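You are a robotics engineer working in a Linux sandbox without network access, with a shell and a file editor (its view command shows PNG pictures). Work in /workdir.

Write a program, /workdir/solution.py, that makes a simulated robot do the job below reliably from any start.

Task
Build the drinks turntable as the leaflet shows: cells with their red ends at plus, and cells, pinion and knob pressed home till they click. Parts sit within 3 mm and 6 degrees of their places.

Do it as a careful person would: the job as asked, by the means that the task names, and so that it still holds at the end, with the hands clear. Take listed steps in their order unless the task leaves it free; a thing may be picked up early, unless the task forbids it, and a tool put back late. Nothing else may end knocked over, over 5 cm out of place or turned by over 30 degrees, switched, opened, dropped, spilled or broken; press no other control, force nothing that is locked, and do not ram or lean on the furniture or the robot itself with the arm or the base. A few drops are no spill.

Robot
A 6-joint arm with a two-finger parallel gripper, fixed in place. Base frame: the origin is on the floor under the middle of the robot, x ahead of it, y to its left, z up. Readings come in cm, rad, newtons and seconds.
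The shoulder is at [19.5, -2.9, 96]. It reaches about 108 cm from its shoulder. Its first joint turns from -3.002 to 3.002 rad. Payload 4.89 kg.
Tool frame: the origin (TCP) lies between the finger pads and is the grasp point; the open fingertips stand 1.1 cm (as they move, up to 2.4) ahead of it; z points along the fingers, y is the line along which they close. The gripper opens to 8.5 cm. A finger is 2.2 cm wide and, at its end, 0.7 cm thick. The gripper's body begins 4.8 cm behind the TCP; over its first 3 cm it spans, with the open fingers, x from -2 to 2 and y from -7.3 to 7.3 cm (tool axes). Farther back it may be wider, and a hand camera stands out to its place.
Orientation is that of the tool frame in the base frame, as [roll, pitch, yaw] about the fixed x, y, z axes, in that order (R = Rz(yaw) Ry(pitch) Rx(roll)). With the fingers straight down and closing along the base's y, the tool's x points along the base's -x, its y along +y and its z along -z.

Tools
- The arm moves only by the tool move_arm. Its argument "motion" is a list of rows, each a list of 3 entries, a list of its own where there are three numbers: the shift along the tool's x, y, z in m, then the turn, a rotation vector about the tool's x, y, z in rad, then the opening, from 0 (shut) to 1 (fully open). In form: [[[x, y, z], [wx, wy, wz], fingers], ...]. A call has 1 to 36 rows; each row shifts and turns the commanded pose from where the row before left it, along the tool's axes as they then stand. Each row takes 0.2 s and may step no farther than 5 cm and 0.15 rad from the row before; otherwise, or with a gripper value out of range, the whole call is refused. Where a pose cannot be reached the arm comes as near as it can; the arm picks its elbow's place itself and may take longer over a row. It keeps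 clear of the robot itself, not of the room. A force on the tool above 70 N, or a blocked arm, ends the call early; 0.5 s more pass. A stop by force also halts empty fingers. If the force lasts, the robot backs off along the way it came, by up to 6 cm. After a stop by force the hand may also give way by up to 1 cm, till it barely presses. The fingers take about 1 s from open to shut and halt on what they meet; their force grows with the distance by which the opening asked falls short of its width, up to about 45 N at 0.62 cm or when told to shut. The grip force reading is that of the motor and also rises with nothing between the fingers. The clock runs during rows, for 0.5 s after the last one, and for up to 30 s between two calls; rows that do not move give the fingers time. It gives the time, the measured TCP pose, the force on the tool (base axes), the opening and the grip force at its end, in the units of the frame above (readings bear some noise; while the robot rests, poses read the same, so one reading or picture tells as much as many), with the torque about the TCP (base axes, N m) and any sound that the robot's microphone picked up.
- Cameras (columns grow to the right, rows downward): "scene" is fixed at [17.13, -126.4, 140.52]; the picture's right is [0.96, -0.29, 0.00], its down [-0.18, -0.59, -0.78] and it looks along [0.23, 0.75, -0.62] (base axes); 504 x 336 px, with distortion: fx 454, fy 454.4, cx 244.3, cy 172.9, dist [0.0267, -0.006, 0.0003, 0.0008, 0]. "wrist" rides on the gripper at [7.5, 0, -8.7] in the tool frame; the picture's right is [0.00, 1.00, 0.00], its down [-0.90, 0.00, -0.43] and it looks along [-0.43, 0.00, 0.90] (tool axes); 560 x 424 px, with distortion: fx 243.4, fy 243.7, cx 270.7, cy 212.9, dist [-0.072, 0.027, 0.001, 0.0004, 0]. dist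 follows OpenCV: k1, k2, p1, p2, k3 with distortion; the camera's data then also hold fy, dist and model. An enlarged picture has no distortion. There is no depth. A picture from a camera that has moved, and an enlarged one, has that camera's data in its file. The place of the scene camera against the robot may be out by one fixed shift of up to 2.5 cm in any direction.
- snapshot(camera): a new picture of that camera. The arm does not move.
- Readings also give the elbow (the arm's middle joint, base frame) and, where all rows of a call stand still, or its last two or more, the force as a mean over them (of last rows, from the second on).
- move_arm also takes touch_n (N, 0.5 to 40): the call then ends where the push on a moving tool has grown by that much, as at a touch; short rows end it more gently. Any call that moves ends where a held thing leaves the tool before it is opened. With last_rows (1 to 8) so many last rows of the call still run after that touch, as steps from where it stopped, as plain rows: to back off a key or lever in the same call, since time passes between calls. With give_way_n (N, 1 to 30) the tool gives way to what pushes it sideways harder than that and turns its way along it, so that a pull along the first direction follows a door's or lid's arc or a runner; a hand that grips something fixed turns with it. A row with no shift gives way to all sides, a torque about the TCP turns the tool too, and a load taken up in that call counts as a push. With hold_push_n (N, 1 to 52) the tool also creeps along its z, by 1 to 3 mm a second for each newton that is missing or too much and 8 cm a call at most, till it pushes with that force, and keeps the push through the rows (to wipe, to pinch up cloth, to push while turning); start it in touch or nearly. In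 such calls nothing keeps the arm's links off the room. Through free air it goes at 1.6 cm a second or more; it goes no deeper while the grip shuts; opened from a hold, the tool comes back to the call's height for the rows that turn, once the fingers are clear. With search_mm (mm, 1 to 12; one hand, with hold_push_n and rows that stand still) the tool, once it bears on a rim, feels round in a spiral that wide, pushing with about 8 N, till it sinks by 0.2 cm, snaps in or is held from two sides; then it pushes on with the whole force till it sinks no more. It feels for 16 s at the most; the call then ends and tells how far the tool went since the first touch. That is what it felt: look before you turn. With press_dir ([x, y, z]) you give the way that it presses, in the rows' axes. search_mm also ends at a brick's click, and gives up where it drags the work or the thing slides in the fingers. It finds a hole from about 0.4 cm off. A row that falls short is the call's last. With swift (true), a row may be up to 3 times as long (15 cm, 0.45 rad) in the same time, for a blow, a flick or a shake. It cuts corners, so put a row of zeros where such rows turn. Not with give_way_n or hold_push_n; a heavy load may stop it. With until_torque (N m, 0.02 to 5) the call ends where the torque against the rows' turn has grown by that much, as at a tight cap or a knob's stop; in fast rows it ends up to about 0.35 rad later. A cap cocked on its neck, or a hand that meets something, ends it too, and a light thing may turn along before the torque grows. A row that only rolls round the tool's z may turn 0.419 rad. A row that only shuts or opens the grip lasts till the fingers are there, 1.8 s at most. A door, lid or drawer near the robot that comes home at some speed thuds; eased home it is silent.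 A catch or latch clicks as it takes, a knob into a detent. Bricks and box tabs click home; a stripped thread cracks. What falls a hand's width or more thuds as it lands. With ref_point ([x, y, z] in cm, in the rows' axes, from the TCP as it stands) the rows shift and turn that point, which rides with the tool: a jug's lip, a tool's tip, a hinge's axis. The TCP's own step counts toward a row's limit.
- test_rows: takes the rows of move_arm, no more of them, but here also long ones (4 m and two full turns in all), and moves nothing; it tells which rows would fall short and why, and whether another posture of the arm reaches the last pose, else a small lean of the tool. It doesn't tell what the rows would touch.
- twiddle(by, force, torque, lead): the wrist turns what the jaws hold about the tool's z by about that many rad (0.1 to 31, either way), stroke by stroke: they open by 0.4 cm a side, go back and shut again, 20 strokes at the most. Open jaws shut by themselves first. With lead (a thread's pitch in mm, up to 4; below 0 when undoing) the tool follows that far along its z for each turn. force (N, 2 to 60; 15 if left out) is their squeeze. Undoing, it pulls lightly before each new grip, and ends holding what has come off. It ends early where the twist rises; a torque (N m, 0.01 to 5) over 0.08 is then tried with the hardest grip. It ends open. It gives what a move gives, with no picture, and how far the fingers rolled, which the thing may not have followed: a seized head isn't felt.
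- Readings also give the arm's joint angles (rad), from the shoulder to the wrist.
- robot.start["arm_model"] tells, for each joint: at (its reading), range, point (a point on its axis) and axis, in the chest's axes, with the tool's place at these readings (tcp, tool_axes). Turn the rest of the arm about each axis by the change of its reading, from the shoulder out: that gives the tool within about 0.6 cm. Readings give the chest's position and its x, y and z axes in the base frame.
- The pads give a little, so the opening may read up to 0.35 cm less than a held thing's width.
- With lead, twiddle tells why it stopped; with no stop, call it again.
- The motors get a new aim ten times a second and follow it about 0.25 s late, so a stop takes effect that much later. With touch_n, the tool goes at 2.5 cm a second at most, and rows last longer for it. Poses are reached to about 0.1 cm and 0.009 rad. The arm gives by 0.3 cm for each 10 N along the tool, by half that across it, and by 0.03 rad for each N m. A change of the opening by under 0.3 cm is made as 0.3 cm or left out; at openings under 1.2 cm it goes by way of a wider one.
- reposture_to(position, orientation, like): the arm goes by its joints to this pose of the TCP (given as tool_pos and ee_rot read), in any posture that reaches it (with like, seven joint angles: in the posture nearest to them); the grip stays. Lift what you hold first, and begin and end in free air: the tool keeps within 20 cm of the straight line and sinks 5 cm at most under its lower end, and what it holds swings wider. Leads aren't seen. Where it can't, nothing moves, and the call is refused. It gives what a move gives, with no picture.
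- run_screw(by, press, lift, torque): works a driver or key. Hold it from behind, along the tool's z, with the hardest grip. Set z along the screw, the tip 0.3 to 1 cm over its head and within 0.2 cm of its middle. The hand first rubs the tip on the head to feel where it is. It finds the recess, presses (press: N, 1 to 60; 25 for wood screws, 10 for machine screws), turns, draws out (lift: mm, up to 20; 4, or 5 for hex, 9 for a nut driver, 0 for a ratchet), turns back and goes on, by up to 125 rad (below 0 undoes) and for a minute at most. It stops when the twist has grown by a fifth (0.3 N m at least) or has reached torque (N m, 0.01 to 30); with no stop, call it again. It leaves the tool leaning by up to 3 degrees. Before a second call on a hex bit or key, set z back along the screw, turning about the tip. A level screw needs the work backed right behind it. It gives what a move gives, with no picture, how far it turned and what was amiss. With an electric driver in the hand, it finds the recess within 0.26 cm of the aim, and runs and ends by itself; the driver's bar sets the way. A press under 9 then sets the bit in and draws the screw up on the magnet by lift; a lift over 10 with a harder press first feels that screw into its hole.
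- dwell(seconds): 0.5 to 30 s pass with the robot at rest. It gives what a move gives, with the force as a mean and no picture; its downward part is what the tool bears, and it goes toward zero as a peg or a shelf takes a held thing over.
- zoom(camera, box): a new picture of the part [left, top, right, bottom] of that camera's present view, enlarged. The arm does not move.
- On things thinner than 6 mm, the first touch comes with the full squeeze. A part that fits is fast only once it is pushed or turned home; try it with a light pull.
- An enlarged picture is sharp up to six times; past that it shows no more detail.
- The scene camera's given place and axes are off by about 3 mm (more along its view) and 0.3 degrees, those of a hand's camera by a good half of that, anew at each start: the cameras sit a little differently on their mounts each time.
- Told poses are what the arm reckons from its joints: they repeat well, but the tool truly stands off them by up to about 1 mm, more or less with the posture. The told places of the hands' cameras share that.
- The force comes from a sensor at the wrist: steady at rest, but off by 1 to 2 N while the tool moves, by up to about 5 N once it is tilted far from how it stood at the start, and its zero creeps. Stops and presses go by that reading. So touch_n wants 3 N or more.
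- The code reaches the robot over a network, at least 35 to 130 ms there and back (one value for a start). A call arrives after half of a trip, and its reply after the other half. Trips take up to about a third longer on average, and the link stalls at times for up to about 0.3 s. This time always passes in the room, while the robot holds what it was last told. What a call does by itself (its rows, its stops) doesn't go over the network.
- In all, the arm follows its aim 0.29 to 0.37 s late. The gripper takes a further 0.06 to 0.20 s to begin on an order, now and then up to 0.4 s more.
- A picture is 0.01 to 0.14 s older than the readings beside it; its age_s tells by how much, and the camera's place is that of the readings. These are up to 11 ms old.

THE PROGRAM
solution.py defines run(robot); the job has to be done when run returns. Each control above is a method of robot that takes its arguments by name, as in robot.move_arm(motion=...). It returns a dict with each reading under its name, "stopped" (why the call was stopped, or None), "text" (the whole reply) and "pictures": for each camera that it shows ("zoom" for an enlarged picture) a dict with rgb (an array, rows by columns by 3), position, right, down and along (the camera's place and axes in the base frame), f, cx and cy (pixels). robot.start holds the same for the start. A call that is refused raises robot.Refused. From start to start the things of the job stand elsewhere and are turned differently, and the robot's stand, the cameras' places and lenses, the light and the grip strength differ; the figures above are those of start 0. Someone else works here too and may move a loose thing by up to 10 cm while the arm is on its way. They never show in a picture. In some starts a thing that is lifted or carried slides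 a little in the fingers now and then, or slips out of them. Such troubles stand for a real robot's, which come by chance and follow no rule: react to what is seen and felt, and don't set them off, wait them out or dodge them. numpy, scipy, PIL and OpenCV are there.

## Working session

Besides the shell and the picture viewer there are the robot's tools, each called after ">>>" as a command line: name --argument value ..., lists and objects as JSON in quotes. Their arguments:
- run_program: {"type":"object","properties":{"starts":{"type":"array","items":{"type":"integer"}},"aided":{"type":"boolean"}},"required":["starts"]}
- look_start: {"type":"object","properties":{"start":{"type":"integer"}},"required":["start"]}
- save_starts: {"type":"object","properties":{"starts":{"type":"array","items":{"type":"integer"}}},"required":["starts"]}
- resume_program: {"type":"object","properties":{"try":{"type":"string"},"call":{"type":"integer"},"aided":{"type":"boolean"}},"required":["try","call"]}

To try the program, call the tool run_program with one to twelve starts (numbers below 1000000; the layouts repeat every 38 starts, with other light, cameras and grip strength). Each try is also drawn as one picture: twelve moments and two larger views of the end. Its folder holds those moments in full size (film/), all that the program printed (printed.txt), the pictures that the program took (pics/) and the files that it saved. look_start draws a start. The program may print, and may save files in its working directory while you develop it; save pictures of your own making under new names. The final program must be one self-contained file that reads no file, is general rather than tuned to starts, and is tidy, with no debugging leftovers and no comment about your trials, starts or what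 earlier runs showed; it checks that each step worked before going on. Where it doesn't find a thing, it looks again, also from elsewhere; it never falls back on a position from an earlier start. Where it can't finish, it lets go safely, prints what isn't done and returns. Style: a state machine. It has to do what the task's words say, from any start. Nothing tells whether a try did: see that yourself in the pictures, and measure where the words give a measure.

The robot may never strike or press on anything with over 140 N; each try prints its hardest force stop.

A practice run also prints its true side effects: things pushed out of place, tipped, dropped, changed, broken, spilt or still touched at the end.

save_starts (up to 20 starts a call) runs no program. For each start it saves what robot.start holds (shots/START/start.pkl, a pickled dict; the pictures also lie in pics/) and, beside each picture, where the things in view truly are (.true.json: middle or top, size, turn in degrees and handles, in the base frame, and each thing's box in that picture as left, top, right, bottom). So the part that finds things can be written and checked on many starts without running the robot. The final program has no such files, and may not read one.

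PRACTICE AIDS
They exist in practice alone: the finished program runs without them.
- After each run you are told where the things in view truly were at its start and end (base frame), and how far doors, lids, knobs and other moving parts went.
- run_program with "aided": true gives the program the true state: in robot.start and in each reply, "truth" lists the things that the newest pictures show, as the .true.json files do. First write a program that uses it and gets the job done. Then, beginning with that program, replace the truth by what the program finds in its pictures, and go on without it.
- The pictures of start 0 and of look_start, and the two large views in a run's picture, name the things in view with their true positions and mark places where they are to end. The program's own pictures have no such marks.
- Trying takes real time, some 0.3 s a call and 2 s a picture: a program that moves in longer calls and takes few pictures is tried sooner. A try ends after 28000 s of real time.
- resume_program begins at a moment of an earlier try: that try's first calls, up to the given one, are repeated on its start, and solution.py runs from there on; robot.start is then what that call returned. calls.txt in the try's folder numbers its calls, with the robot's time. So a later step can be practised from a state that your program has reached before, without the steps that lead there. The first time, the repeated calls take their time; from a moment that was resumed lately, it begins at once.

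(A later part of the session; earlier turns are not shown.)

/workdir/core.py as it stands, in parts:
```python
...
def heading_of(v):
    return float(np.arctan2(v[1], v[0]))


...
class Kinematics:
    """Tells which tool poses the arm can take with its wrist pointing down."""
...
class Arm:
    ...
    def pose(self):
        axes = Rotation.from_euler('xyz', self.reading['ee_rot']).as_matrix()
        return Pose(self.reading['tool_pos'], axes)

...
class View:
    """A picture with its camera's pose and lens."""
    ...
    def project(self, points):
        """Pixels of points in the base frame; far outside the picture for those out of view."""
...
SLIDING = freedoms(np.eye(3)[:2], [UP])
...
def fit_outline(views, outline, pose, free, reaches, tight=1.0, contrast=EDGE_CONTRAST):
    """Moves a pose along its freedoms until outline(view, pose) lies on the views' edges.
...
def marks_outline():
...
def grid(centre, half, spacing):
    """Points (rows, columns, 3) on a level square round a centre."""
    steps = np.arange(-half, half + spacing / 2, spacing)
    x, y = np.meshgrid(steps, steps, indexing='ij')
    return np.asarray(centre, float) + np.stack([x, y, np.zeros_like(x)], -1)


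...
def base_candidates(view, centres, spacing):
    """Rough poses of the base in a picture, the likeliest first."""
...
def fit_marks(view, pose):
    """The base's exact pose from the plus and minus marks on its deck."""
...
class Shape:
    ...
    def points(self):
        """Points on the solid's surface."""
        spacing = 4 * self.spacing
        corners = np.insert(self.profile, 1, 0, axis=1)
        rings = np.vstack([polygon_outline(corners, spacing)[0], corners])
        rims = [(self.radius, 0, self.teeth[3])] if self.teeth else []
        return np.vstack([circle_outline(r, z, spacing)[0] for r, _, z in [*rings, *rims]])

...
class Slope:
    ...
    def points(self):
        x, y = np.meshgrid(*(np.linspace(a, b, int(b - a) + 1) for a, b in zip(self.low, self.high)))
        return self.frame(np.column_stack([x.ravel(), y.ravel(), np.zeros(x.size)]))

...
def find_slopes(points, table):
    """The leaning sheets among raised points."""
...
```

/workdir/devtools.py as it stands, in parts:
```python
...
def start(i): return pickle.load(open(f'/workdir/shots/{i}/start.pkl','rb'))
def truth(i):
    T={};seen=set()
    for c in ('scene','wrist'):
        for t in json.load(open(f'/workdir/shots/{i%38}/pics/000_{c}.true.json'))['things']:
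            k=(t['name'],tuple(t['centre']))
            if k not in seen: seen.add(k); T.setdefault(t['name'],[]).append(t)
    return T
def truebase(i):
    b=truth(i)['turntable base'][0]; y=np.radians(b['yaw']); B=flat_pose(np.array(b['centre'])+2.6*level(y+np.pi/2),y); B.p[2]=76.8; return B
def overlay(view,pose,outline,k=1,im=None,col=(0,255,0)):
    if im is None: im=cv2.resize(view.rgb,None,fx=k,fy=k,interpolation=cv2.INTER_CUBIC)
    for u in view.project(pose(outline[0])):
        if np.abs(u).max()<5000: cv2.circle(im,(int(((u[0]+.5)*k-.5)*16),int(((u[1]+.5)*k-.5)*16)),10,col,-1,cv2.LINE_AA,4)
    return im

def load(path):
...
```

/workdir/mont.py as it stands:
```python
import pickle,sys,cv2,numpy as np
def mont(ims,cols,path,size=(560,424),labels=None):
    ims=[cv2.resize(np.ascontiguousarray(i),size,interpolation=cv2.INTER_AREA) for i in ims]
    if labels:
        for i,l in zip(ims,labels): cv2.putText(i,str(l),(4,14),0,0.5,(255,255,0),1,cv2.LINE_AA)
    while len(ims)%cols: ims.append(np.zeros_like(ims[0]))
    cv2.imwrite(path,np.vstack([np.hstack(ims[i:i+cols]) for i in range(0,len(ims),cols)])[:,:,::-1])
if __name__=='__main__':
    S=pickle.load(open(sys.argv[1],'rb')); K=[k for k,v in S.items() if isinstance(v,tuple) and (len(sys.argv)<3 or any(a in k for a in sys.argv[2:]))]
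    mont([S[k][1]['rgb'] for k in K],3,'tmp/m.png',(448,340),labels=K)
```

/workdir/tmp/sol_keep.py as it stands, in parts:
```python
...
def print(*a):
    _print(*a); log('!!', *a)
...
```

>>> run_program --starts '[16,18,19,20,21,22,23,24,25,26]'

```text
start 16: the program ran to its end; ended at 487 s after 281 calls; force stops 0; side effects: none; picture: runs/024_start16/film.png
truly, at the start (base frame, cm): turntable base middle [43.6, -63.1, 76.4], turned -97.0 degrees; large gear middle [27.1, -57.9, 75.2], turned -81.0 degrees; blue gear middle [26.2, -34.7, 75.0], turned -174.0 degrees; orange roller middle [32.9, -43.0, 75.5], turned 166.0 degrees; orange roller middle [38.2, -44.3, 75.5], turned -14.0 degrees; orange roller middle [43.7, -45.7, 75.5], turned 166.0 degrees; orange roller middle [49.2, -47.0, 75.5], turned 166.0 degrees; turntable platter middle [47.7, -85.8, 75.6], turned 5.0 degrees; brass pinion middle [23.2, -48.0, 75.0], turned 17.0 degrees; speed knob middle [31.1, -81.4, 75.0], turned 160.0 degrees; battery cell middle [37.6, -33.9, 75.2], turned -164.0 degrees; battery cell middle [68.3, -39.4, 74.7], turned -28.0 degrees; parts board middle [41.9, -41.1, 74.3], turned -104.0 degrees
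truly, at the end (base frame, cm): turntable base middle [43.6, -63.1, 76.4], turned -97.0 degrees; large gear middle [27.1, -57.9, 75.2], turned -81.0 degrees; blue gear middle [26.2, -34.7, 75.0], turned -174.0 degrees; orange roller middle [32.9, -43.0, 75.5], turned 166.0 degrees; orange roller middle [38.3, -44.1, 75.5], turned -13.0 degrees; orange roller middle [43.8, -45.7, 75.5], turned 166.0 degrees; orange roller middle [49.2, -47.0, 75.5], turned 166.0 degrees; turntable platter middle [47.7, -85.8, 75.6], turned 5.0 degrees; brass pinion middle [62.3, -45.1, 75.0], turned 2.0 degrees; speed knob middle [31.1, -81.4, 75.0], turned 160.0 degrees; battery cell middle [50.9, -64.0, 77.9], turned -97.0 degrees; battery cell middle [41.5, -62.8, 77.9], turned -97.0 degrees; parts board middle [41.9, -41.1, 74.3], turned -104.0 degrees; carton right front ear middle [46.5, -18.6, 74.1], turned to 0.0 degrees (shut 90.0, open 0.0); carton inner wall middle [36.5, -22.9, 74.1], turned to 0.0 degrees (shut 90.0, open 0.0); carton wall top middle [36.5, -20.7, 74.1], turned to 0.0 degrees (shut 90.0, open 0.0)
truly, parts that move: carton inner wall turns from 90 (shut) to 0 (open) degrees: 0 at the start, 0 to 0 on the way, 0 at the end; carton wall top turns from 90 (shut) to 0 (open) degrees: 0 at the start, 0 to 0 on the way, 0 at the end; carton front wall turns from 90 (shut) to 0 (open) degrees: -0 at the start, -0 to -0 on the way, -0 at the end; carton right front ear turns from 90 (shut) to 0 (open) degrees: 0 at the start, 0 to 0 on the way, 0 at the end; carton left front ear turns from 90 (shut) to 0 (open) degrees: 0 at the start, 0 to 0 on the way, 0 at the end
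pinion: stopped in row 9: the held thing left the tool; the commanded pose is now the measured one
pinion: it is not in its seat
pinion: it no longer lies where it was seen
pinion: it no longer lies where it was seen
pinion: it has to be laid down anew
pinion: stopped in row 14: the held thing left the tool; the commanded pose is now the measured one
pinion: it has to be laid down anew
pinion: stopped in row 5: the held thing left the tool; the commanded pose is now the measured one
pinion: the fingers met something on their way down
pinion: it no longer lies where it was seen
pinion: it no longer lies where it was seen
pinion: the fingers met something on their way down
pinion: it has to be laid down anew
pinion: it no longer lies where it was seen
pinion: it is not where it was looked for
Not fitted: pinion, blue gear, large gear, roller, roller, roller, roller, platter, knob

start 18: the program ran to its end; ended at 726 s after 537 calls; force stops 0; side effects: none; picture: runs/024_start18/film.png
truly, at the start (base frame, cm): turntable base middle [43.5, -69.8, 76.4], turned -99.0 degrees; large gear middle [29.3, -50.4, 75.2], turned 75.0 degrees; blue gear middle [23.3, -56.0, 75.0], turned -26.0 degrees; orange roller middle [37.2, -54.0, 75.5], turned -180.0 degrees; orange roller middle [42.6, -54.0, 75.5], turned 0.0 degrees; orange roller middle [48.4, -54.0, 75.5], turned -180.0 degrees; orange roller middle [54.0, -54.0, 75.5], turned -180.0 degrees; turntable platter middle [47.3, -94.7, 75.6], turned 68.0 degrees; brass pinion middle [23.8, -60.9, 75.0], turned -170.0 degrees; speed knob middle [27.1, -74.0, 75.0], turned 105.0 degrees; battery cell middle [44.6, -44.2, 75.2], turned -72.0 degrees; battery cell middle [64.2, -49.3,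 74.7], turned 149.0 degrees
truly, at the end (base frame, cm): turntable base middle [43.5, -69.8, 76.4], turned -99.0 degrees; turntable platter middle [46.1, -70.1, 79.4], turned 102.0 degrees; speed knob middle [34.2, -68.4, 77.8], turned 150.0 degrees; parts board middle [45.5, -50.0, 74.3], turned -90.0 degrees; leaflet middle [71.2, -75.1, 87.3], turned -90.0 degrees
truly, parts that move: carton inner wall turns from 90 (shut) to 0 (open) degrees: 0 at the start, 0 to 0 on the way, 0 at the end; carton wall top turns from 90 (shut) to 0 (open) degrees: 0 at the start, 0 to 0 on the way, 0 at the end; carton front wall turns from 90 (shut) to 0 (open) degrees: -0 at the start, -0 to -0 on the way, -0 at the end; carton right front ear turns from 90 (shut) to 0 (open) degrees: 0 at the start, 0 to 0 on the way, 0 at the end; carton left front ear turns from 90 (shut) to 0 (open) degrees: 0 at the start, 0 to 0 on the way, 0 at the end
cell: it has to be laid down anew
The turntable is built.

start 19: the program ran to its end; ended at 677 s after 513 calls; force stops 0; side effects: none; picture: runs/024_start19/film.png
truly, at the start (base frame, cm): turntable base middle [45.4, -63.3, 76.4], turned -92.0 degrees; large gear middle [27.3, -51.5, 75.2], turned -175.0 degrees; blue gear middle [31.2, -80.7, 75.0], turned 90.0 degrees; orange roller middle [34.4, -47.5, 75.5], turned -178.0 degrees; orange roller middle [39.8, -47.3, 75.5], turned 2.0 degrees; orange roller middle [45.5, -47.1, 75.5], turned -178.0 degrees; orange roller middle [51.1, -46.9, 75.5], turned -178.0 degrees; turntable platter middle [46.9, -91.7, 75.6], turned 81.0 degrees; brass pinion middle [28.6, -59.2, 75.0], turned 60.0 degrees; speed knob middle [30.7, -76.0, 75.0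], turned -33.0 degrees; battery cell middle [27.2, -44.3, 74.7], turned -55.0 degrees; battery cell middle [45.3, -41.8, 75.3], turned -167.0 degrees; carton inner wall middle [36.5, -27.9, 74.1], turned to 0.0 degrees (shut 90.0, open 0.0); carton wall top middle [36.5, -25.7, 74.1], turned to 0.0 degrees (shut 90.0, open 0.0); carton front wall middle [36.5, -23.5, 74.1], turned to -0.0 degrees (shut 90.0, open 0.0); carton right front ear middle [46.5, -23.6, 74.1], turned to 0.0 degrees (shut 90.0, open 0.0)
truly, at the end (base frame, cm): turntable base middle [45.4, -63.3, 76.4], turned -92.0 degrees; turntable platter middle [48.0, -63.4, 79.4], turned 69.0 degrees; speed knob middle [36.0, -62.9, 77.8], turned 27.0 degrees; parts board middle [42.6, -43.2, 74.3], turned -88.0 degrees; leaflet middle [71.9, -68.9, 87.3], turned -90.0 degrees
truly, parts that move: carton inner wall turns from 90 (shut) to 0 (open) degrees: 0 at the start, 0 to 0 on the way, 0 at the end; carton wall top turns from 90 (shut) to 0 (open) degrees: 0 at the start, 0 to 0 on the way, 0 at the end; carton front wall turns from 90 (shut) to 0 (open) degrees: -0 at the start, -0 to -0 on the way, -0 at the end; carton right front ear turns from 90 (shut) to 0 (open) degrees: 0 at the start, 0 to 0 on the way, 0 at the end; carton left front ear turns from 90 (shut) to 0 (open) degrees: 0 at the start, 0 to 0 on the way, 0 at the end
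The turntable is built.

start 20: the program ran to its end; ended at 637 s after 519 calls; force stops 0; side effects: none; picture: runs/024_start20/film.png
truly, at the start (base frame, cm): turntable base middle [57.5, -58.7, 76.4], turned -88.0 degrees; large gear middle [35.2, -36.2, 75.2], turned 164.0 degrees; blue gear middle [36.6, -54.4, 75.0], turned -72.0 degrees; orange roller middle [45.8, -42.5, 75.5], turned 178.0 degrees; orange roller middle [51.3, -42.7, 75.5], turned -2.0 degrees; orange roller middle [57.0, -42.9, 75.5], turned 178.0 degrees; orange roller middle [62.6, -43.0, 75.5], turned 178.0 degrees; turntable platter middle [57.3, -81.8, 75.6], turned -176.0 degrees; brass pinion middle [37.0, -62.0, 75.0], turned 21.0 degrees; speed knob middle [39.5, -68.4, 75.0], turned -138.0 degrees; battery cell middle [44.9, -36.5, 75.2], turned -17.0 degrees; battery cell middle [62.9, -39.0, 75.2], turned 0.0 degrees; carton left front ear middle [36.5, -18.6, 74.1], turned to 0.0 degrees (shut 90.0, open 0.0); carton inner wall middle [46.5, -22.9, 74.1], turned to 0.0 degrees (shut 90.0, open 0.0); carton wall top middle [46.5, -20.7, 74.1], turned to 0.0 degrees (shut 90.0, open 0.0); carton front wall middle [46.5, -18.5, 74.1], turned to -0.0 degrees (shut 90.0, open 0.0)
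truly, at the end (base frame, cm): turntable base middle [57.5, -58.7, 76.4], turned -88.0 degrees; turntable platter middle [60.0, -58.6, 79.4], turned 177.0 degrees; speed knob middle [48.1, -58.9, 77.8], turned -93.0 degrees; leaflet middle [81.8, -62.6, 87.3], turned -91.0 degrees; parts board middle [54.3, -38.8, 74.3], turned -92.0 degrees
truly, parts that move: carton left front ear turns from 90 (shut) to 0 (open) degrees: 0 at the start, 0 to 0 on the way, 0 at the end; carton inner wall turns from 90 (shut) to 0 (open) degrees: 0 at the start, 0 to 0 on the way, 0 at the end; carton wall top turns from 90 (shut) to 0 (open) degrees: 0 at the start, 0 to 0 on the way, 0 at the end; carton front wall turns from 90 (shut) to 0 (open) degrees: -0 at the start, -0 to -0 on the way, -0 at the end; carton right front ear turns from 90 (shut) to 0 (open) degrees: 0 at the start, 0 to 0 on the way, 0 at the end
The turntable is built.

start 21: the program ran to its end; ended at 875 s after 628 calls; force stops 0; side effects: none; picture: runs/024_start21/film.png
truly, at the start (base frame, cm): turntable base middle [45.0, 65.0, 76.4], turned 9.0 degrees; large gear middle [27.4, 44.3, 75.2], turned 169.0 degrees; blue gear middle [66.5, 44.5, 75.0], turned 112.0 degrees; orange roller middle [30.3, 52.5, 75.5], turned -90.0 degrees; orange roller middle [30.3, 58.0, 75.5], turned 90.0 degrees; orange roller middle [30.2, 63.7, 75.5], turned -90.0 degrees; orange roller middle [30.2, 69.3, 75.5], turned -90.0 degrees; turntable platter middle [71.3, 59.9, 75.6], turned -92.0 degrees; brass pinion middle [39.0, 43.7, 75.0], turned -104.0 degrees; speed knob middle [49.6, 46.8, 75.0], turned 118.0 degrees; battery cell middle [21.3, 55.3, 75.4], turned 121.0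 degrees; battery cell middle [18.5, 60.2, 75.1], turned -166.0 degrees; parts board middle [26.2, 60.8, 74.3], turned 0.0 degrees
truly, at the end (base frame, cm): turntable base middle [45.0, 65.0, 76.4], turned 9.0 degrees; turntable platter middle [44.5, 67.6, 79.4], turned -91.0 degrees; speed knob middle [46.5, 55.7, 77.8], turned 175.0 degrees; parts board middle [26.3, 61.0, 74.3], turned 0.0 degrees; leaflet middle [54.7, 94.6, 87.3], turned 10.0 degrees
truly, parts that move: carton inner wall turns from 90 (shut) to 0 (open) degrees: 0 at the start, 0 to 0 on the way, -0 at the end; carton wall top turns from 90 (shut) to 0 (open) degrees: 0 at the start, 0 to 0 on the way, -0 at the end; carton left front ear turns from 90 (shut) to 0 (open) degrees: 0 at the start, 0 to 0 on the way, 0 at the end; carton right front ear turns from 90 (shut) to 0 (open) degrees: 0 at the start, 0 to 0 on the way, 0 at the end; carton front wall turns from 90 (shut) to 0 (open) degrees: -0 at the start, -0 to -0 on the way, -0 at the end
cell: it is not where it was looked for
cell: it is not where it was looked for
cell: it is not where it was looked for
cell: it is not where it was looked for
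cell: it is not where it was looked for
knob: it no longer lies where it was seen
The turntable is built.

start 22: the program ran to its end; ended at 750 s after 578 calls; force stops 0; side effects: none; picture: runs/024_start22/film.png
truly, at the start (base frame, cm): turntable base middle [43.9, -64.5, 76.4], turned -90.0 degrees; large gear middle [29.6, -40.0, 75.2], turned 31.0 degrees; blue gear middle [26.6, -60.2, 75.0], turned -136.0 degrees; orange roller middle [37.2, -49.0, 75.5], turned -180.0 degrees; orange roller middle [42.6, -49.0, 75.5], turned 0.0 degrees; orange roller middle [48.4, -49.0, 75.5], turned -180.0 degrees; orange roller middle [54.0, -49.0, 75.5], turned -180.0 degrees; turntable platter middle [47.6, -88.7, 75.6], turned 166.0 degrees; brass pinion middle [23.1, -66.7, 75.0], turned -11.0 degrees; speed knob middle [25.7, -76.4, 75.0], turned -11.0 degrees; battery cell middle [40.0, -36.9, 74.7], turned 176.0 degrees; battery cell middle [59.4, -39.1, 74.7], turned 129.0 degrees
truly, at the end (base frame, cm): turntable base middle [43.9, -64.5, 76.4], turned -90.0 degrees; turntable platter middle [46.5, -64.5, 79.4], turned -178.0 degrees; speed knob middle [34.5, -64.5, 77.8], turned 34.0 degrees; parts board middle [45.5, -45.0, 74.3], turned -90.0 degrees; leaflet middle [73.6, -73.6, 87.3], turned -79.0 degrees
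truly, parts that move: carton inner wall turns from 90 (shut) to 0 (open) degrees: 0 at the start, 0 to 0 on the way, 0 at the end; carton wall top turns from 90 (shut) to 0 (open) degrees: 0 at the start, 0 to 0 on the way, 0 at the end; carton front wall turns from 90 (shut) to 0 (open) degrees: -0 at the start, -0 to -0 on the way, -0 at the end; carton right front ear turns from 90 (shut) to 0 (open) degrees: 0 at the start, 0 to 0 on the way, 0 at the end; carton left front ear turns from 90 (shut) to 0 (open) degrees: 0 at the start, 0 to 0 on the way, 0 at the end
pinion: it is not where it was looked for
pinion: it is not where it was looked for
The turntable is built.

start 23: the program ran to its end; ended at 676 s after 524 calls; force stops 0; side effects: none; picture: runs/024_start23/film.png
truly, at the start (base frame, cm): turntable base middle [59.8, 55.5, 76.4], turned -1.0 degrees; large gear middle [41.6, 36.5, 75.2], turned 17.0 degrees; blue gear middle [53.4, 36.8, 75.0], turned 66.0 degrees; orange roller middle [42.7, 47.8, 75.5], turned -99.0 degrees; orange roller middle [43.6, 53.1, 75.5], turned 81.0 degrees; orange roller middle [44.6, 58.8, 75.5], turned -99.0 degrees; orange roller middle [45.5, 64.3, 75.5], turned -99.0 degrees; turntable platter middle [81.7, 52.9, 75.6], turned -174.0 degrees; brass pinion middle [47.2, 36.5, 75.0], turned 143.0 degrees; speed knob middle [64.3, 35.1, 75.0], turned 92.0 degrees; battery cell middle [36.6, 59.7, 75.2], turned -6.0 degrees; battery cell middle [27.9, 69.4, 74.7], turned 97.0 degrees
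truly, at the end (base frame, cm): turntable base middle [59.8, 55.5, 76.4], turned -1.0 degrees; turntable platter middle [59.9, 58.1, 79.4], turned -172.0 degrees; speed knob middle [59.7, 46.1, 77.8], turned 151.0 degrees; parts board middle [40.2, 56.6, 74.3], turned -9.0 degrees; leaflet middle [59.5, 84.8, 87.3], turned 9.0 degrees; snow screen middle [100.5, 42.1, 75.1], turned 0.0 degrees; snow drawer middle [100.5, 60.0, 76.6], turned 0.0 degrees
truly, parts that move: carton inner wall turns from 90 (shut) to 0 (open) degrees: 0 at the start, 0 to 0 on the way, 0 at the end; carton wall top turns from 90 (shut) to 0 (open) degrees: 0 at the start, 0 to 0 on the way, 0 at the end; carton left front ear turns from 90 (shut) to 0 (open) degrees: 0 at the start, 0 to 0 on the way, 0 at the end; carton right front ear turns from 90 (shut) to 0 (open) degrees: 0 at the start, 0 to 0 on the way, 0 at the end; carton front wall turns from 90 (shut) to 0 (open) degrees: -0 at the start, -0 to -0 on the way, -0 at the end
The turntable is built.

start 24: the program ran to its end; ended at 443 s after 258 calls; force stops 0; side effects: none; picture: runs/024_start24/film.png
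truly, at the start (base frame, cm): turntable base middle [46.5, -60.1, 76.4], turned -88.0 degrees; large gear middle [26.6, -40.7, 75.2], turned 7.0 degrees; blue gear middle [30.7, -56.7, 75.0], turned -3.0 degrees; orange roller middle [35.8, -45.2, 75.5], turned 178.0 degrees; orange roller middle [41.2, -45.4, 75.5], turned -2.0 degrees; orange roller middle [47.0, -45.5, 75.5], turned 178.0 degrees; orange roller middle [52.6, -45.7, 75.5], turned 178.0 degrees; turntable platter middle [43.7, -85.1, 75.6], turned 13.0 degrees; brass pinion middle [26.1, -46.7, 75.0], turned -110.0 degrees; speed knob middle [23.8, -70.8, 75.0], turned 104.0 degrees; battery cell middle [51.1, -32.3, 74.7], turned 180.0 degrees; battery cell middle [65.5, -37.2, 74.7], turned 9.0 degrees; parts board middle [44.2, -41.4, 74.3], turned -92.0 degrees
truly, at the end (base frame, cm): turntable base middle [46.5, -60.1, 76.4], turned -88.0 degrees; large gear middle [26.6, -40.7, 75.2], turned 7.0 degrees; blue gear middle [30.7, -56.7, 75.0], turned -3.0 degrees; orange roller middle [35.8, -45.2, 75.5], turned 178.0 degrees; orange roller middle [41.2, -45.4, 75.5], turned -2.0 degrees; orange roller middle [47.0, -45.5, 75.5], turned 178.0 degrees; orange roller middle [52.6, -45.7, 75.5], turned 178.0 degrees; turntable platter middle [43.7, -85.1, 75.6], turned 13.0 degrees; brass pinion middle [26.1, -46.7, 75.0], turned -110.0 degrees; speed knob middle [23.8, -70.8, 75.0], turned 104.0 degrees; battery cell middle [53.8, -59.9, 77.9], turned -88.0 degrees; battery cell middle [65.5, -37.2, 74.7], turned 9.0 degrees; leaflet middle [71.9, -5.5, 87.3], turned -90.0 degrees; yellow tin middle [54.5, -11.5, 75.3], turned -90.0 degrees; parts board middle [44.2, -41.4, 74.3],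 turned -92.0 degrees; carton right front ear middle [46.5, -18.6, 74.1], turned to 0.0 degrees (shut 90.0, open 0.0)
truly, parts that move: carton inner wall turns from 90 (shut) to 0 (open) degrees: 0 at the start, 0 to 0 on the way, 0 at the end; carton wall top turns from 90 (shut) to 0 (open) degrees: 0 at the start, 0 to 0 on the way, 0 at the end; carton right front ear turns from 90 (shut) to 0 (open) degrees: 0 at the start, 0 to 0 on the way, 0 at the end; carton front wall turns from 90 (shut) to 0 (open) degrees: -0 at the start, -0 to -0 on the way, -0 at the end; carton left front ear turns from 90 (shut) to 0 (open) degrees: 0 at the start, 0 to 0 on the way, 0 at the end
cell: there is no room or reach to take it
cell: it is not where it was looked for
cell: there is no room or reach to take it
cell: it is not where it was looked for
solution.py:1330: RuntimeWarning: invalid value encountered in arcsin
  axes = hand_down(heading_of(y) + np.pi / 2) @ turn([-np.arcsin(y[2]), 0, 0]) @ turn([0, pitch, 0])
cell: there is no room or reach to take it
cell: it is not where it was looked for
cell: there is no room or reach to take it
cell: it is not where it was looked for
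cell: there is no room or reach to take it
cell: it is not where it was looked for
cell: there is no room or reach to take it
cell: it is not where it was looked for
cell: there is no room or reach to take it
cell: it is not where it was looked for
cell: there is no room or reach to take it
Not fitted: cell, pinion, blue gear, large gear, roller, roller, roller, roller, platter, knob

start 25: the program ran to its end; ended at 705 s after 578 calls; force stops 0; side effects: none; picture: runs/024_start25/film.png
truly, at the start (base frame, cm): turntable base middle [65.2, 57.4, 76.4], turned -5.0 degrees; large gear middle [38.6, 38.4, 75.2], turned 172.0 degrees; blue gear middle [63.2, 38.8, 75.0], turned -61.0 degrees; orange roller middle [49.3, 45.7, 75.5], turned -91.0 degrees; orange roller middle [49.4, 51.1, 75.5], turned 89.0 degrees; orange roller middle [49.5, 56.9, 75.5], turned -91.0 degrees; orange roller middle [49.6, 62.5, 75.5], turned -91.0 degrees; turntable platter middle [90.7, 52.1, 75.6], turned -115.0 degrees; brass pinion middle [70.8, 42.2, 75.0], turned -99.0 degrees; speed knob middle [80.2, 36.2, 75.0], turned -134.0 degrees; battery cell middle [42.5, 48.7, 75.2], turned -1.0 degrees; battery cell middle [44.0, 62.3, 75.3], turned -130.0 degrees; carton left front ear middle [23.6, 36.5, 74.1], turned to 0.0 degrees (shut 90.0, open 0.0); carton inner wall middle [27.9, 46.5, 74.1], turned to 0.0 degrees (shut 90.0, open 0.0); carton wall top middle [25.7, 46.5, 74.1], turned to 0.0 degrees (shut 90.0, open 0.0); carton left side middle [14.2, 36.4, 74.1], turned to 0.0 degrees (shut 90.0, open 0.0)
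truly, at the end (base frame, cm): turntable base middle [65.2, 57.4, 76.4], turned -5.0 degrees; turntable platter middle [65.5, 60.0, 79.4], turned -105.0 degrees; speed knob middle [64.5, 48.1, 77.8], turned -74.0 degrees; parts board middle [45.4, 54.2, 74.3], turned -1.0 degrees; leaflet middle [65.8, 83.3, 87.3], turned 5.0 degrees
truly, parts that move: carton left front ear turns from 90 (shut) to 0 (open) degrees: 0 at the start, 0 to 0 on the way, 0 at the end; carton inner wall turns from 90 (shut) to 0 (open) degrees: 0 at the start, 0 to 0 on the way, 0 at the end; carton wall top turns from 90 (shut) to 0 (open) degrees: 0 at the start, 0 to 0 on the way, 0 at the end; carton left side turns from 90 (shut) to 0 (open) degrees: 0 at the start, 0 to 0 on the way, 0 at the end; carton right front ear turns from 90 (shut) to 0 (open) degrees: 0 at the start, 0 to 0 on the way, 0 at the end; carton front wall turns from 90 (shut) to 0 (open) degrees: -0 at the start, -0 to -0 on the way, -0 at the end
cell: it no longer lies where it was seen
roller: it has left its seat
The turntable is built.

start 26: the program ran to its end; ended at 811 s after 464 calls; force stops 0; side effects: none; picture: runs/024_start26/film.png
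truly, at the start (base frame, cm): turntable base middle [46.9, -66.4, 76.4], turned -90.0 degrees; large gear middle [28.3, -58.9, 75.2], turned -102.0 degrees; blue gear middle [26.1, -44.3, 75.0], turned 115.0 degrees; orange roller middle [38.7, -51.5, 75.5], turned -180.0 degrees; orange roller middle [44.2, -51.5, 75.5], turned 0.0 degrees; orange roller middle [49.9, -51.4, 75.5], turned -180.0 degrees; orange roller middle [55.5, -51.4, 75.5], turned -180.0 degrees; turntable platter middle [46.0, -90.9, 75.6], turned -135.0 degrees; brass pinion middle [25.0, -74.1, 75.0], turned 0.0 degrees; speed knob middle [29.6, -81.4, 75.0], turned 175.0 degrees; battery cell middle [40.0, -41.5, 75.2], turned -156.0 degrees; battery cell middle [46.6, -43.4, 75.2], turned -107.0 degrees; carton inner wall middle [36.5, -27.9, 74.1], turned to 0.0 degrees (shut 90.0, open 0.0); carton wall top middle [36.5, -25.7, 74.1], turned to 0.0 degrees (shut 90.0, open 0.0); carton front wall middle [36.5, -23.5, 74.1], turned to -0.0 degrees (shut 90.0, open 0.0); carton left front ear middle [26.5, -23.6, 74.1], turned to 0.0 degrees (shut 90.0, open 0.0)
truly, at the end (base frame, cm): turntable base middle [46.9, -66.4, 76.4], turned -90.0 degrees; large gear middle [28.3, -58.9, 75.2], turned -102.0 degrees; blue gear middle [26.1, -44.3, 75.0], turned 115.0 degrees; turntable platter middle [46.0, -90.9, 75.6], turned -135.0 degrees; brass pinion middle [25.0, -74.1, 75.0], turned 0.0 degrees; speed knob middle [29.6, -81.4, 75.0], turned 175.0 degrees; battery cell middle [40.0, -41.5, 75.2], turned -156.0 degrees
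truly, parts that move: carton inner wall turns from 90 (shut) to 0 (open) degrees: 0 at the start, 0 to 0 on the way, 0 at the end; carton wall top turns from 90 (shut) to 0 (open) degrees: 0 at the start, 0 to 0 on the way, 0 at the end; carton front wall turns from 90 (shut) to 0 (open) degrees: -0 at the start, -0 to -0 on the way, -0 at the end; carton left front ear turns from 90 (shut) to 0 (open) degrees: 0 at the start, 0 to 0 on the way, 0 at the end; carton right front ear turns from 90 (shut) to 0 (open) degrees: 0 at the start, 0 to 0 on the way, 0 at the end
cell: the arm fell short of its aim
cell: the arm fell short of its aim
cell: the arm fell short of its aim
cell: the arm fell short of its aim
cell: the arm fell short of its aim
cell: the arm fell short of its aim
cell: the arm fell short of its aim
cell: the arm fell short of its aim
cell: the arm fell short of its aim
cell: the arm fell short of its aim
cell: the arm fell short of its aim
cell: the arm fell short of its aim
cell: the arm fell short of its aim
cell: the arm fell short of its aim
cell: the arm fell short of its aim
Not fitted: cell, cell, pinion, blue gear, large gear, roller, roller, roller, roller, platter, knob
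```

```bash
cd /workdir && python3 summ.py 024
```

```text
== 024_start16 486.9 !! Not fitted: pinion, blue gear, large gear, roller, roller, ro
    127.9 !! odd cell (array([ 68.3 , -39.41,  74.68]), array([ 0.88, -0.47,  0.  ])) 0.99 335
    201.1 !! pinion: stopped in row 9: the held thing left the tool; the commanded pose is now the measured one
    210.7 seated pinion [6.07 0.25 0.47] miss 0.46 tilt 11.0 0.09 435
    210.7 !! pinion: it is not in its seat
    220.3 !! odd pinion (array([ 35.24, -50.8 ,  75.17]), array([ 0.8 ,  0.53, -0.28])) 0.97 318
    pinion 220.3 grasp inf None
    pinion 220.3 grasp 7.99 (array([ 35.7, -49.8,  77.3]), array([-0.09, -0.37, -0.93]), 3.676)
    pinion 229.8 hover [ 35.23 -50.81  75.29] 0.45 [ 35.23 -50.8   75.29] [ 0.808  0.518 -0.279] 0.79
    229.8 !! pinion: it no longer lies where it was seen
    239.3 !! odd pinion (array([ 35.24, -50.83,  75.17]), array([ 0.8 ,  0.53, -0.28])) 0.98 318
    pinion 239.3 grasp inf None
    pinion 239.3 grasp 7.99 (array([ 35.7, -49.8,  77.3]), array([-0.09, -0.37, -0.93]), 3.676)
    pinion 248.7 hover [ 35.21 -50.81  75.29] 0.44 [ 35.21 -50.8   75.29] [ 0.801  0.534 -0.271] 0.78
    248.7 !! pinion: it no longer lies where it was seen
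== 024_start18 725.7 !! The turntable is built.
    cell 117.1 grasp inf None
    136.8 !! cell: it has to be laid down anew
    143.2 set down (array([ 72.9, -43.9,  76.7]), array([-0.,  0., -1.]))
    630.3 platter hand d=[ 0.16 -0.38  0.67] ax=[-0.004  0.11  -0.994] sup=0.84
== 024_start19 677.1 !! The turntable is built.
== 024_start20 637.5 !! The turntable is built.
== 024_start21 874.8 !! The turntable is built.
    64.4 !! odd cell (array([18.59, 60.16, 74.98]), array([-0.96, -0.24, -0.13])) 0.99 347
    129.4 !! cell: it is not where it was looked for
    151.6 !! cell: it is not where it was looked for
    178.9 !! cell: it is not where it was looked for
    219.4 !! cell: it is not where it was looked for
    257.5 !! odd cell None 0.0 0
    261.8 !! cell: it is not where it was looked for
    knob 813.3 hover [49.63 46.78 73.79] 0.01 [49.68 46.78 73.79] [0. 0. 1.] 0.51
    813.3 !! knob: it no longer lies where it was seen
== 024_start22 750.2 !! The turntable is built.
    183.7 !! pinion: it is not where it was looked for
    214.4 !! pinion: it is not where it was looked for
    316.7 pressed -0.02 True
== 024_start23 675.8 !! The turntable is built.
== 024_start24 442.6 !! Not fitted: cell, pinion, blue gear, large gear, roller, roll
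    cell 120.3 grasp inf None
    cell 120.3 grasp inf None
    120.3 !! cell: there is no room or reach to take it
    129.4 !! cell: it is not where it was looked for
    cell 165.6 grasp inf None
    cell 165.6 grasp inf None
    165.6 !! cell: there is no room or reach to take it
    171.8 !! cell: it is not where it was looked for
    cell 207.2 grasp inf None
    cell 207.2 grasp inf None
    207.2 !! cell: there is no room or reach to take it
    207.2 !! cell: it is not where it was looked for
    cell 246.5 grasp inf None
    cell 246.5 grasp inf None
== 024_start25 704.6 !! The turntable is built.
    cell 80.2 confirm [-0.018 -0.052  0.   ] 0.72 58
    cell 117.7 hover [44.17 62.27 75.17] 0.04 [44.12 62.26 75.17] [-0.646 -0.761  0.058] 0.52
    117.7 !! cell: it no longer lies where it was seen
    556.3 seated roller [ 4.79 -4.86  1.61] miss 0.06 tilt 10.7 0.74 237
    556.3 !! roller: it has left its seat
    696.6 pressed -0.09 True
== 024_start26 810.8 !! Not fitted: cell, cell, pinion, blue gear, large gear, roller
    7.0 marks 0.46 116 [ 0.45  0.21 -0.15]
    19.1 marks 0.21 116 [ 0.14 -0.46 -0.  ]
    27.5 marks 0.5 116 [ 0.32  0.23 -0.16]
    53.2 marks 0.47 116 [ 0.17  0.13 -0.14]
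    62.0 !! cell: the arm fell short of its aim
    74.2 marks 0.46 116 [ 0.52 -0.17 -0.13]
    81.6 marks 0.53 116 [ 0.24  0.05 -0.14]
    107.5 marks 0.45 116 [ 0.16  0.13 -0.14]
    116.4 !! cell: the arm fell short of its aim
    128.5 marks 0.53 116 [ 0.15 -0.09 -0.13]
    135.9 marks 0.46 116 [ 0.3   0.17 -0.16]
    161.7 marks 0.5 116 [ 0.16  0.19 -0.14]
    170.6 !! cell: the arm fell short of its aim
    185.8 marks 0.53 116 [ 0.25 -0.01 -0.15]
```

```bash
cd /workdir && head -24 runs/024_start26/log.txt | cut -c1-150; ls runs/024_start26/pics | head -20; grep -n -i -E "short|could not|reach" runs/024_start26/calls.txt | head -3 | cut -c1-600; sed -n 1,12p runs/024_start26/calls.txt | cut -c1-200; grep marks runs/024_start19/log.txt | head -8
```

```text
   0.0 state FIND_BASE
   7.0 marks 0.46 116 [ 0.45  0.21 -0.15]
  19.1 marks 0.21 116 [ 0.14 -0.46 -0.  ]
  27.5 marks 0.5 116 [ 0.32  0.23 -0.16]
  53.2 marks 0.47 116 [ 0.17  0.13 -0.14]
  62.0 !! cell: the arm fell short of its aim
  62.0 state RECOVER
  65.8 state FIND_BASE
  74.2 marks 0.46 116 [ 0.52 -0.17 -0.13]
  81.6 marks 0.53 116 [ 0.24  0.05 -0.14]
 107.5 marks 0.45 116 [ 0.16  0.13 -0.14]
 116.4 !! cell: the arm fell short of its aim
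 116.4 state RECOVER
 120.2 state FIND_BASE
 128.5 marks 0.53 116 [ 0.15 -0.09 -0.13]
 135.9 marks 0.46 116 [ 0.3   0.17 -0.16]
 161.7 marks 0.5 116 [ 0.16  0.19 -0.14]
 170.6 !! cell: the arm fell short of its aim
 170.6 state RECOVER
 174.5 state FIND_BASE
 185.8 marks 0.53 116 [ 0.25 -0.01 -0.15]
 211.5 marks 0.5 116 [ 0.16  0.21 -0.12]
 220.2 !! cell: the arm fell short of its aim
 220.2 state RECOVER
000_scene.json
000_scene.png
000_wrist.json
000_wrist.png
001_scene.json
001_scene.png
003_wrist.json
003_wrist.png
006_zoom.json
006_zoom.png
008_wrist.json
008_wrist.png
011_wrist.json
011_wrist.png
013_zoom.json
013_zoom.png
016_wrist.json
016_wrist.png
018_zoom.json
018_zoom.png
1 0.1 s snapshot
2 4.2 s move_arm
3 4.3 s snapshot
4 7.0 s move_arm
5 7.0 s zoom
6 11.6 s move_arm
7 11.7 s snapshot
8 16.4 s move_arm
9 16.5 s snapshot
10 19.1 s move_arm
11 19.2 s zoom
12 23.8 s move_arm
   6.8 marks 1.0 116 [ 0.18 -0.09 -0.22]
   8.8 marks 1.0 116 [ 0.01 -0.02 -0.01]
  11.3 marks 1.0 116 [ 0.02 -0.08 -0.05]
  17.1 marks 1.0 116 [ 0.   -0.14  0.07]
  25.4 marks 0.97 79 [0.2  0.14 0.01]
  30.8 marks 1.0 116 [-0.25  0.13  0.01]
 112.3 marks 1.0 116 [-0.   -0.02 -0.02]
 169.1 marks 1.0 116 [-0.   -0.    0.02]
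```

```bash
cd /workdir && python3 - <<'P'
from PIL import Image
import glob
f=sorted(glob.glob('runs/024_start26/pics/*.png'))[:8]
ims=[Image.open(x).convert('RGB').resize((420,318)) for x in f]
M=Image.new('RGB',(420*4,318*2))
for i,im in enumerate(ims): M.paste(im,(420*(i%4),318*(i//4)))
M.save('tmp/m.png'); print(f)
P
```

```text
['runs/024_start26/pics/000_scene.png', 'runs/024_start26/pics/000_wrist.png', 'runs/024_start26/pics/001_scene.png', 'runs/024_start26/pics/003_wrist.png', 'runs/024_start26/pics/006_zoom.png', 'runs/024_start26/pics/008_wrist.png', 'runs/024_start26/pics/011_wrist.png', 'runs/024_start26/pics/013_zoom.png']
```

View /workdir/tmp/m.png

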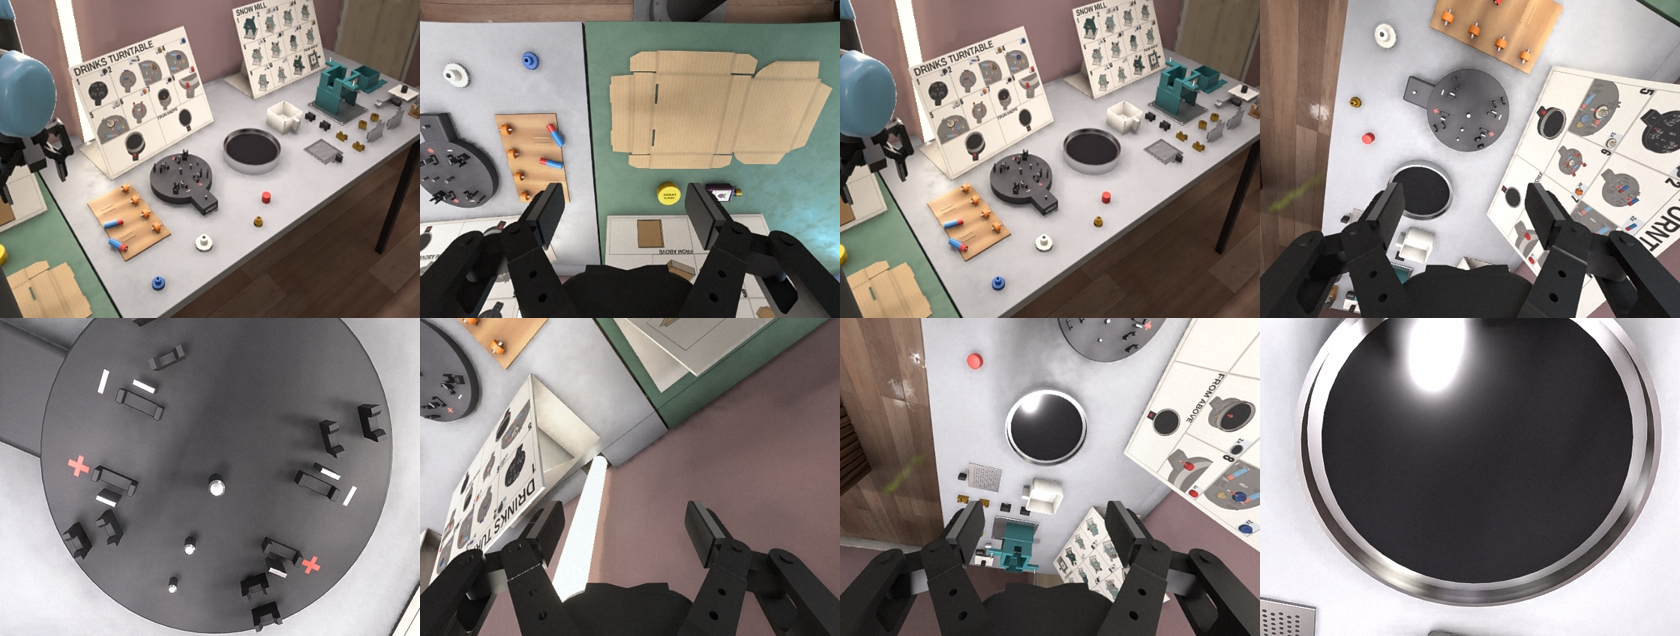

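```bash
cd /workdir && cat >> devtools.py <<'E'
from PIL import Image
def pic(path):
    j=json.load(open(path+'.json')); j['rgb']=np.array(Image.open(path+'.png').convert('RGB')); return View(j)
E
python3 - <<'P'
from devtools import *
v=pic('runs/024_start26/pics/003_wrist'); z=pic('runs/024_start26/pics/006_zoom'); B=truebase(26)
print('true',B.p,np.degrees(B.heading))
for r in base_candidates(v,grid(B.p+[.3,.2,0],16,.4).reshape(-1,3),.4)[:2]:
    f=fit_outline([v],base_silhouette,r,SLIDING,[6,4,2,2]); print(r.p,np.degrees(r.heading),f.pose.p,np.degrees(f.pose.heading),f.support)
    g=fit_marks(z,f.pose); print(g.pose.p,np.degrees(g.pose.heading),g.support)
g=fit_marks(z,B); print(g.pose.p,np.degrees(g.pose.heading),g.support)
P
grep -n "short" runs/024_start26/printed.txt | head -2; sed -n 20,36p runs/024_start26/calls.txt | tr '\n' ';'; ls runs/024_start26 runs/024_start26/film
```

```text
true [ 49.5 -66.4  76.8] -89.99999999999999
[ 49.4 -66.2  76.8] -92.00000000000006 [ 49.4900026  -66.18871062  76.8       ] -90.18468678222064 0.6
[ 49.68472161 -66.04055562  76.65248445] -88.597229862768 0.45689655172413796
[ 49.68430497 -66.04151945  76.65202064] -88.6078890750213 0.45689655172413796
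1:cell: the arm fell short of its aim
2:cell: the arm fell short of its aim
20 38.2 s move_arm;21 38.3 s snapshot;22 41.2 s move_arm;23 41.3 s snapshot;24 45.7 s move_arm;25 45.8 s snapshot;26 50.2 s move_arm;27 50.3 s snapshot;28 53.2 s move_arm;29 53.2 s zoom;30 57.0 s move_arm;31 57.1 s snapshot;32 60.0 s move_arm;33 60.1 s snapshot;34 62.0 s move_arm;35 63.0 s move_arm;36 64.1 s move_arm;runs/024_start26:
calls.txt
film
film.png
log.txt
pics
printed.txt
save.pkl
solution.py

runs/024_start26/film:
00_0s.png
01_38s.png
02_89s.png
03_129s.png
04_175s.png
05_236s.png
06_354s.png
07_469s.png
08_544s.png
09_632s.png
10_744s.png
11_811s.png
```

```bash
cd /workdir && python3 - <<'P'
from devtools import *
z=pic('runs/024_start26/pics/006_zoom'); B=truebase(26)
g=fit_marks(z,B)
im=overlay(z,g.pose,marks_outline(),2)
im=overlay(z,B,marks_outline(),2,im,(255,255,0))
Image.fromarray(im).save('tmp/m.png')
print(z.rgb.shape,z.focal,z.centre,z.camera.p)
P
```

```text
(420, 560, 3) [590.9 590.9] [278.5 373.8] [ 47.59 -62.43  99.46]
```

View /workdir/tmp/m.png

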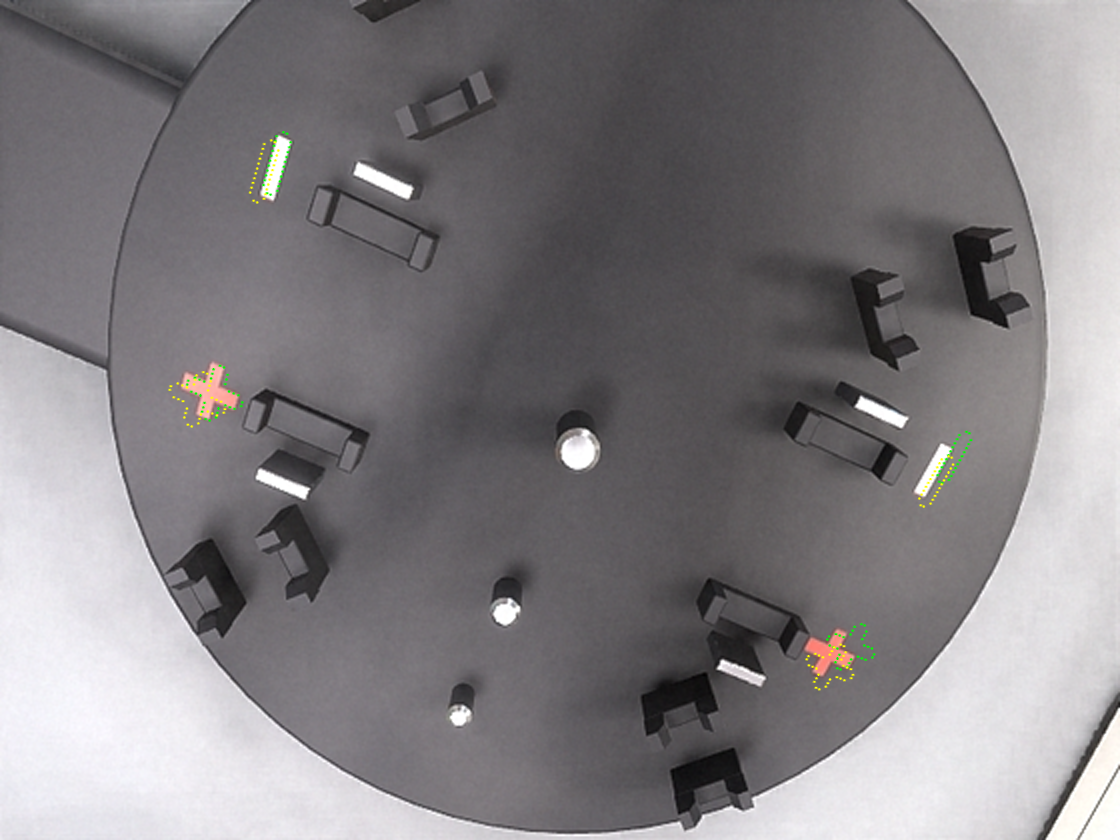

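```bash
cd /workdir && python3 - <<'P'
from devtools import *
s=start(26); print(s['tool_pos'],s['ee_rot'],s['joint angles']); K=Kinematics(s); print(K.origin,K.span, s['arm_model']['range'])
o=K.origin; m=heading_of(np.array(s['tool_pos'])-o); print(m)
for n in (28,30,32,34):
    for c in ('wrist','zoom'):
        try: j=json.load(open(f'runs/024_start26/pics/0{n}_{c}.json')); print(n,j['position'],heading_of(np.array(j['position'])-o))
        except OSError: pass
for i in range(38):
    s=start(i); o=Kinematics(s).origin; b=truebase(i).p-o; t=np.array(s['tool_pos'])-o
    print(i,o.round(0),'tool r%.0f h%.2f z%.0f'%(np.hypot(*t[:2]),heading_of(t),s['tool_pos'][2]),'base r%.0f h%.2f'%(np.hypot(*b[:2]),heading_of(b)),end=' | ' if i%2==0 else '\n')
P
ls runs/024_start26/pics | grep png | sed -n 12,20p | tr '\n' ' '; grep -m3 -A2 "identify cell \[ 65" runs/024_start24/log.txt | cut -c1-150
```

```text
[36.02, -27.33, 102.06] [-3.141, 0.0, -3.142] [-1.075, -0.22, 0.0, 2.08, 1.862, 1.571, -1.075]
[6.000e+00 1.000e-02 9.599e+01] 81.69496242084176 [[-2.96706, 2.96706], [-1.65806, 1.95477], [0.0, 0.0], [0.03491, 2.86234], [-1.15192, 4.76475], [-2.96706, 2.96706], [-3.05433, 3.05433]]
-0.7387096624463381
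28 [66.2, 31.42, 116.12] 0.48090431094150793
0 [ 6. -0. 96.] tool r61 h-1.56 z108 base r75 h-0.89 | 1 [ 6. -0. 96.] tool r56 h-1.60 z99 base r80 h-1.03
2 [ 6.  0. 96.] tool r42 h-0.61 z108 base r71 h-0.95 | 3 [ 6.  0. 96.] tool r51 h-1.65 z107 base r70 h-0.98
4 [ 6. -0. 96.] tool r46 h-1.58 z100 base r73 h-1.16 | 5 [ 6.  0. 96.] tool r42 h-0.74 z104 base r72 h-0.61
6 [ 6. -0. 96.] tool r54 h-0.42 z109 base r88 h-0.99 | 7 [ 6.  0. 96.] tool r55 h-0.21 z105 base r86 h-0.99
8 [ 6.  0. 96.] tool r63 h-1.59 z104 base r81 h-0.86 | 9 [ 6.  0. 96.] tool r50 h-0.15 z106 base r75 h-0.05
10 [ 6.  0. 96.] tool r56 h-0.69 z101 base r76 h-0.87 | 11 [ 6.  0. 96.] tool r51 h-0.14 z99 base r75 h-0.92
12 [ 6.  0. 96.] tool r50 h0.26 z103 base r64 h0.20 | 13 [ 6.  0. 96.] tool r56 h-0.76 z109 base r71 h-0.88
14 [ 6. -0. 96.] tool r56 h-0.58 z107 base r78 h-0.93 | 15 [ 6.  0. 96.] tool r52 h-0.40 z104 base r69 h-0.89
16 [ 6. -0. 96.] tool r59 h-1.41 z99 base r75 h-1.01 | 17 [ 6.  0. 96.] tool r49 h1.32 z108 base r83 h0.76
18 [ 6. -0. 96.] tool r54 h-1.69 z104 base r81 h-1.05 | 19 [ 6. -0. 96.] tool r44 h-0.73 z101 base r76 h-0.99
20 [ 6.  0. 96.] tool r41 h-1.10 z107 base r80 h-0.83 | 21 [ 6. -0. 96.] tool r48 h0.77 z105 base r78 h1.05
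22 [ 6.  0. 96.] tool r57 h-1.77 z104 base r76 h-1.01 | 23 [ 6. -0. 96.] tool r50 h0.41 z108 base r79 h0.82
24 [ 6.  0. 96.] tool r53 h-1.40 z106 base r74 h-0.95 | 25 [ 6.  0. 96.] tool r40 h0.47 z102 base r84 h0.79
26 [ 6.  0. 96.] tool r41 h-0.74 z102 base r79 h-0.99 | 27 [ 6.  0. 96.] tool r55 h-0.35 z105 base r82 h-0.87
28 [ 6. -0. 96.] tool r54 h-0.06 z106 base r78 h-0.85 | 29 [ 6. -0. 96.] tool r54 h-1.08 z101 base r75 h-0.80
30 [ 6.  0. 96.] tool r54 h-0.73 z101 base r75 h-0.91 | 31 [ 6.  0. 96.] tool r51 h-0.63 z100 base r80 h-0.83
32 [ 6.  0. 96.] tool r45 h-0.38 z105 base r67 h-0.96 | 33 [ 6.  0. 96.] tool r60 h-0.72 z108 base r79 h-1.06
34 [ 6.  0. 96.] tool r48 h-1.40 z102 base r82 h-0.83 | 35 [ 6. -0. 96.] tool r49 h1.70 z105 base r75 h0.91
36 [ 6.  0. 96.] tool r50 h-0.61 z105 base r81 h-1.02 | 37 [ 6.  0. 96.] tool r46 h-0.77 z104 base r80 h-1.05
023_wrist.png 026_wrist.png 028_wrist.png 031_wrist.png 033_wrist.png 036_zoom.png 038_wrist.png 041_wrist.png 047_scene.png  120.3 identify cell [ 65.5 -37.1  75.1] 0.91 [ 65.57 -37.15  74.5 ] 0.83 173
 120.3 state GRASP
 120.3 grasp inf None
--
 165.6 identify cell [ 65.5 -37.1  75.1] 0.91 [ 65.54 -37.06  73.76] 0.76 172
 165.6 state GRASP
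 165.6 grasp inf None
--
 207.2 identify cell [ 65.5 -37.1  75.1] 0.88 [ 65.52 -37.16  73.93] 0.77 159
 207.2 state GRASP
 207.2 grasp inf None
```

```bash
cd /workdir && python3 - <<'P'
from devtools import *
import core
core.log=lambda *a:None; core.keep=lambda *a:None
K=load('runs/024_start24/save.pkl')
sv=[k for k in K if k[0]=='survey'][0]; raised=sv[3]
idn=[k for k in K if k[0]=='identify'][1]
sl=find_slopes(raised,74.)
v=sv[2][0]; im=cv2.resize(v.rgb,None,fx=2,fy=2)
for P,c in [(raised[raised[:,2]>79],(255,0,0))]+[(s.points(),(0,255,0)) for s in sl]+[(idn[3].p[None],(0,0,255))]:
    for u in v.project(P):
        if np.abs(u).max()<5000: cv2.circle(im,(int(u[0]*2),int(u[1]*2)),2,c,-1)
Image.fromarray(im).save('tmp/m.png')
for s in sl: print(s.frame.p.round(1),s.frame.R.round(2).T,s.low,s.high)
print(idn[3].p,idn[3].axis); print(truth(24).get('leaflet'))
r=raised[raised[:,2]>79]; d=np.hypot(*(r-idn[3].p)[:,:2].T); print(r[np.argsort(d)[:8]].round(1))
P
```

```text
[ 61.8 -57.3  74. ] [[ 0.01 -1.    0.  ]
 [ 0.5   0.    0.87]
 [-0.87 -0.01  0.5 ]] [-18.41660464   0.        ] [28.60500864 33.        ]
[ 65.5677277  -37.15396763  74.49680744] [9.87947515e-01 1.54789236e-01 1.11022302e-16]
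None
[[ 66.8 -42.4  83.2]
 [ 66.8 -42.5  83.2]
 [ 68.2 -42.4  85.7]
 [ 70.7 -42.5  89.3]
 [ 70.8 -42.5  89.3]
 [ 70.4 -43.   89.3]
 [ 67.7 -44.8  83.9]
 [ 71.2 -43.   90.2]]
```

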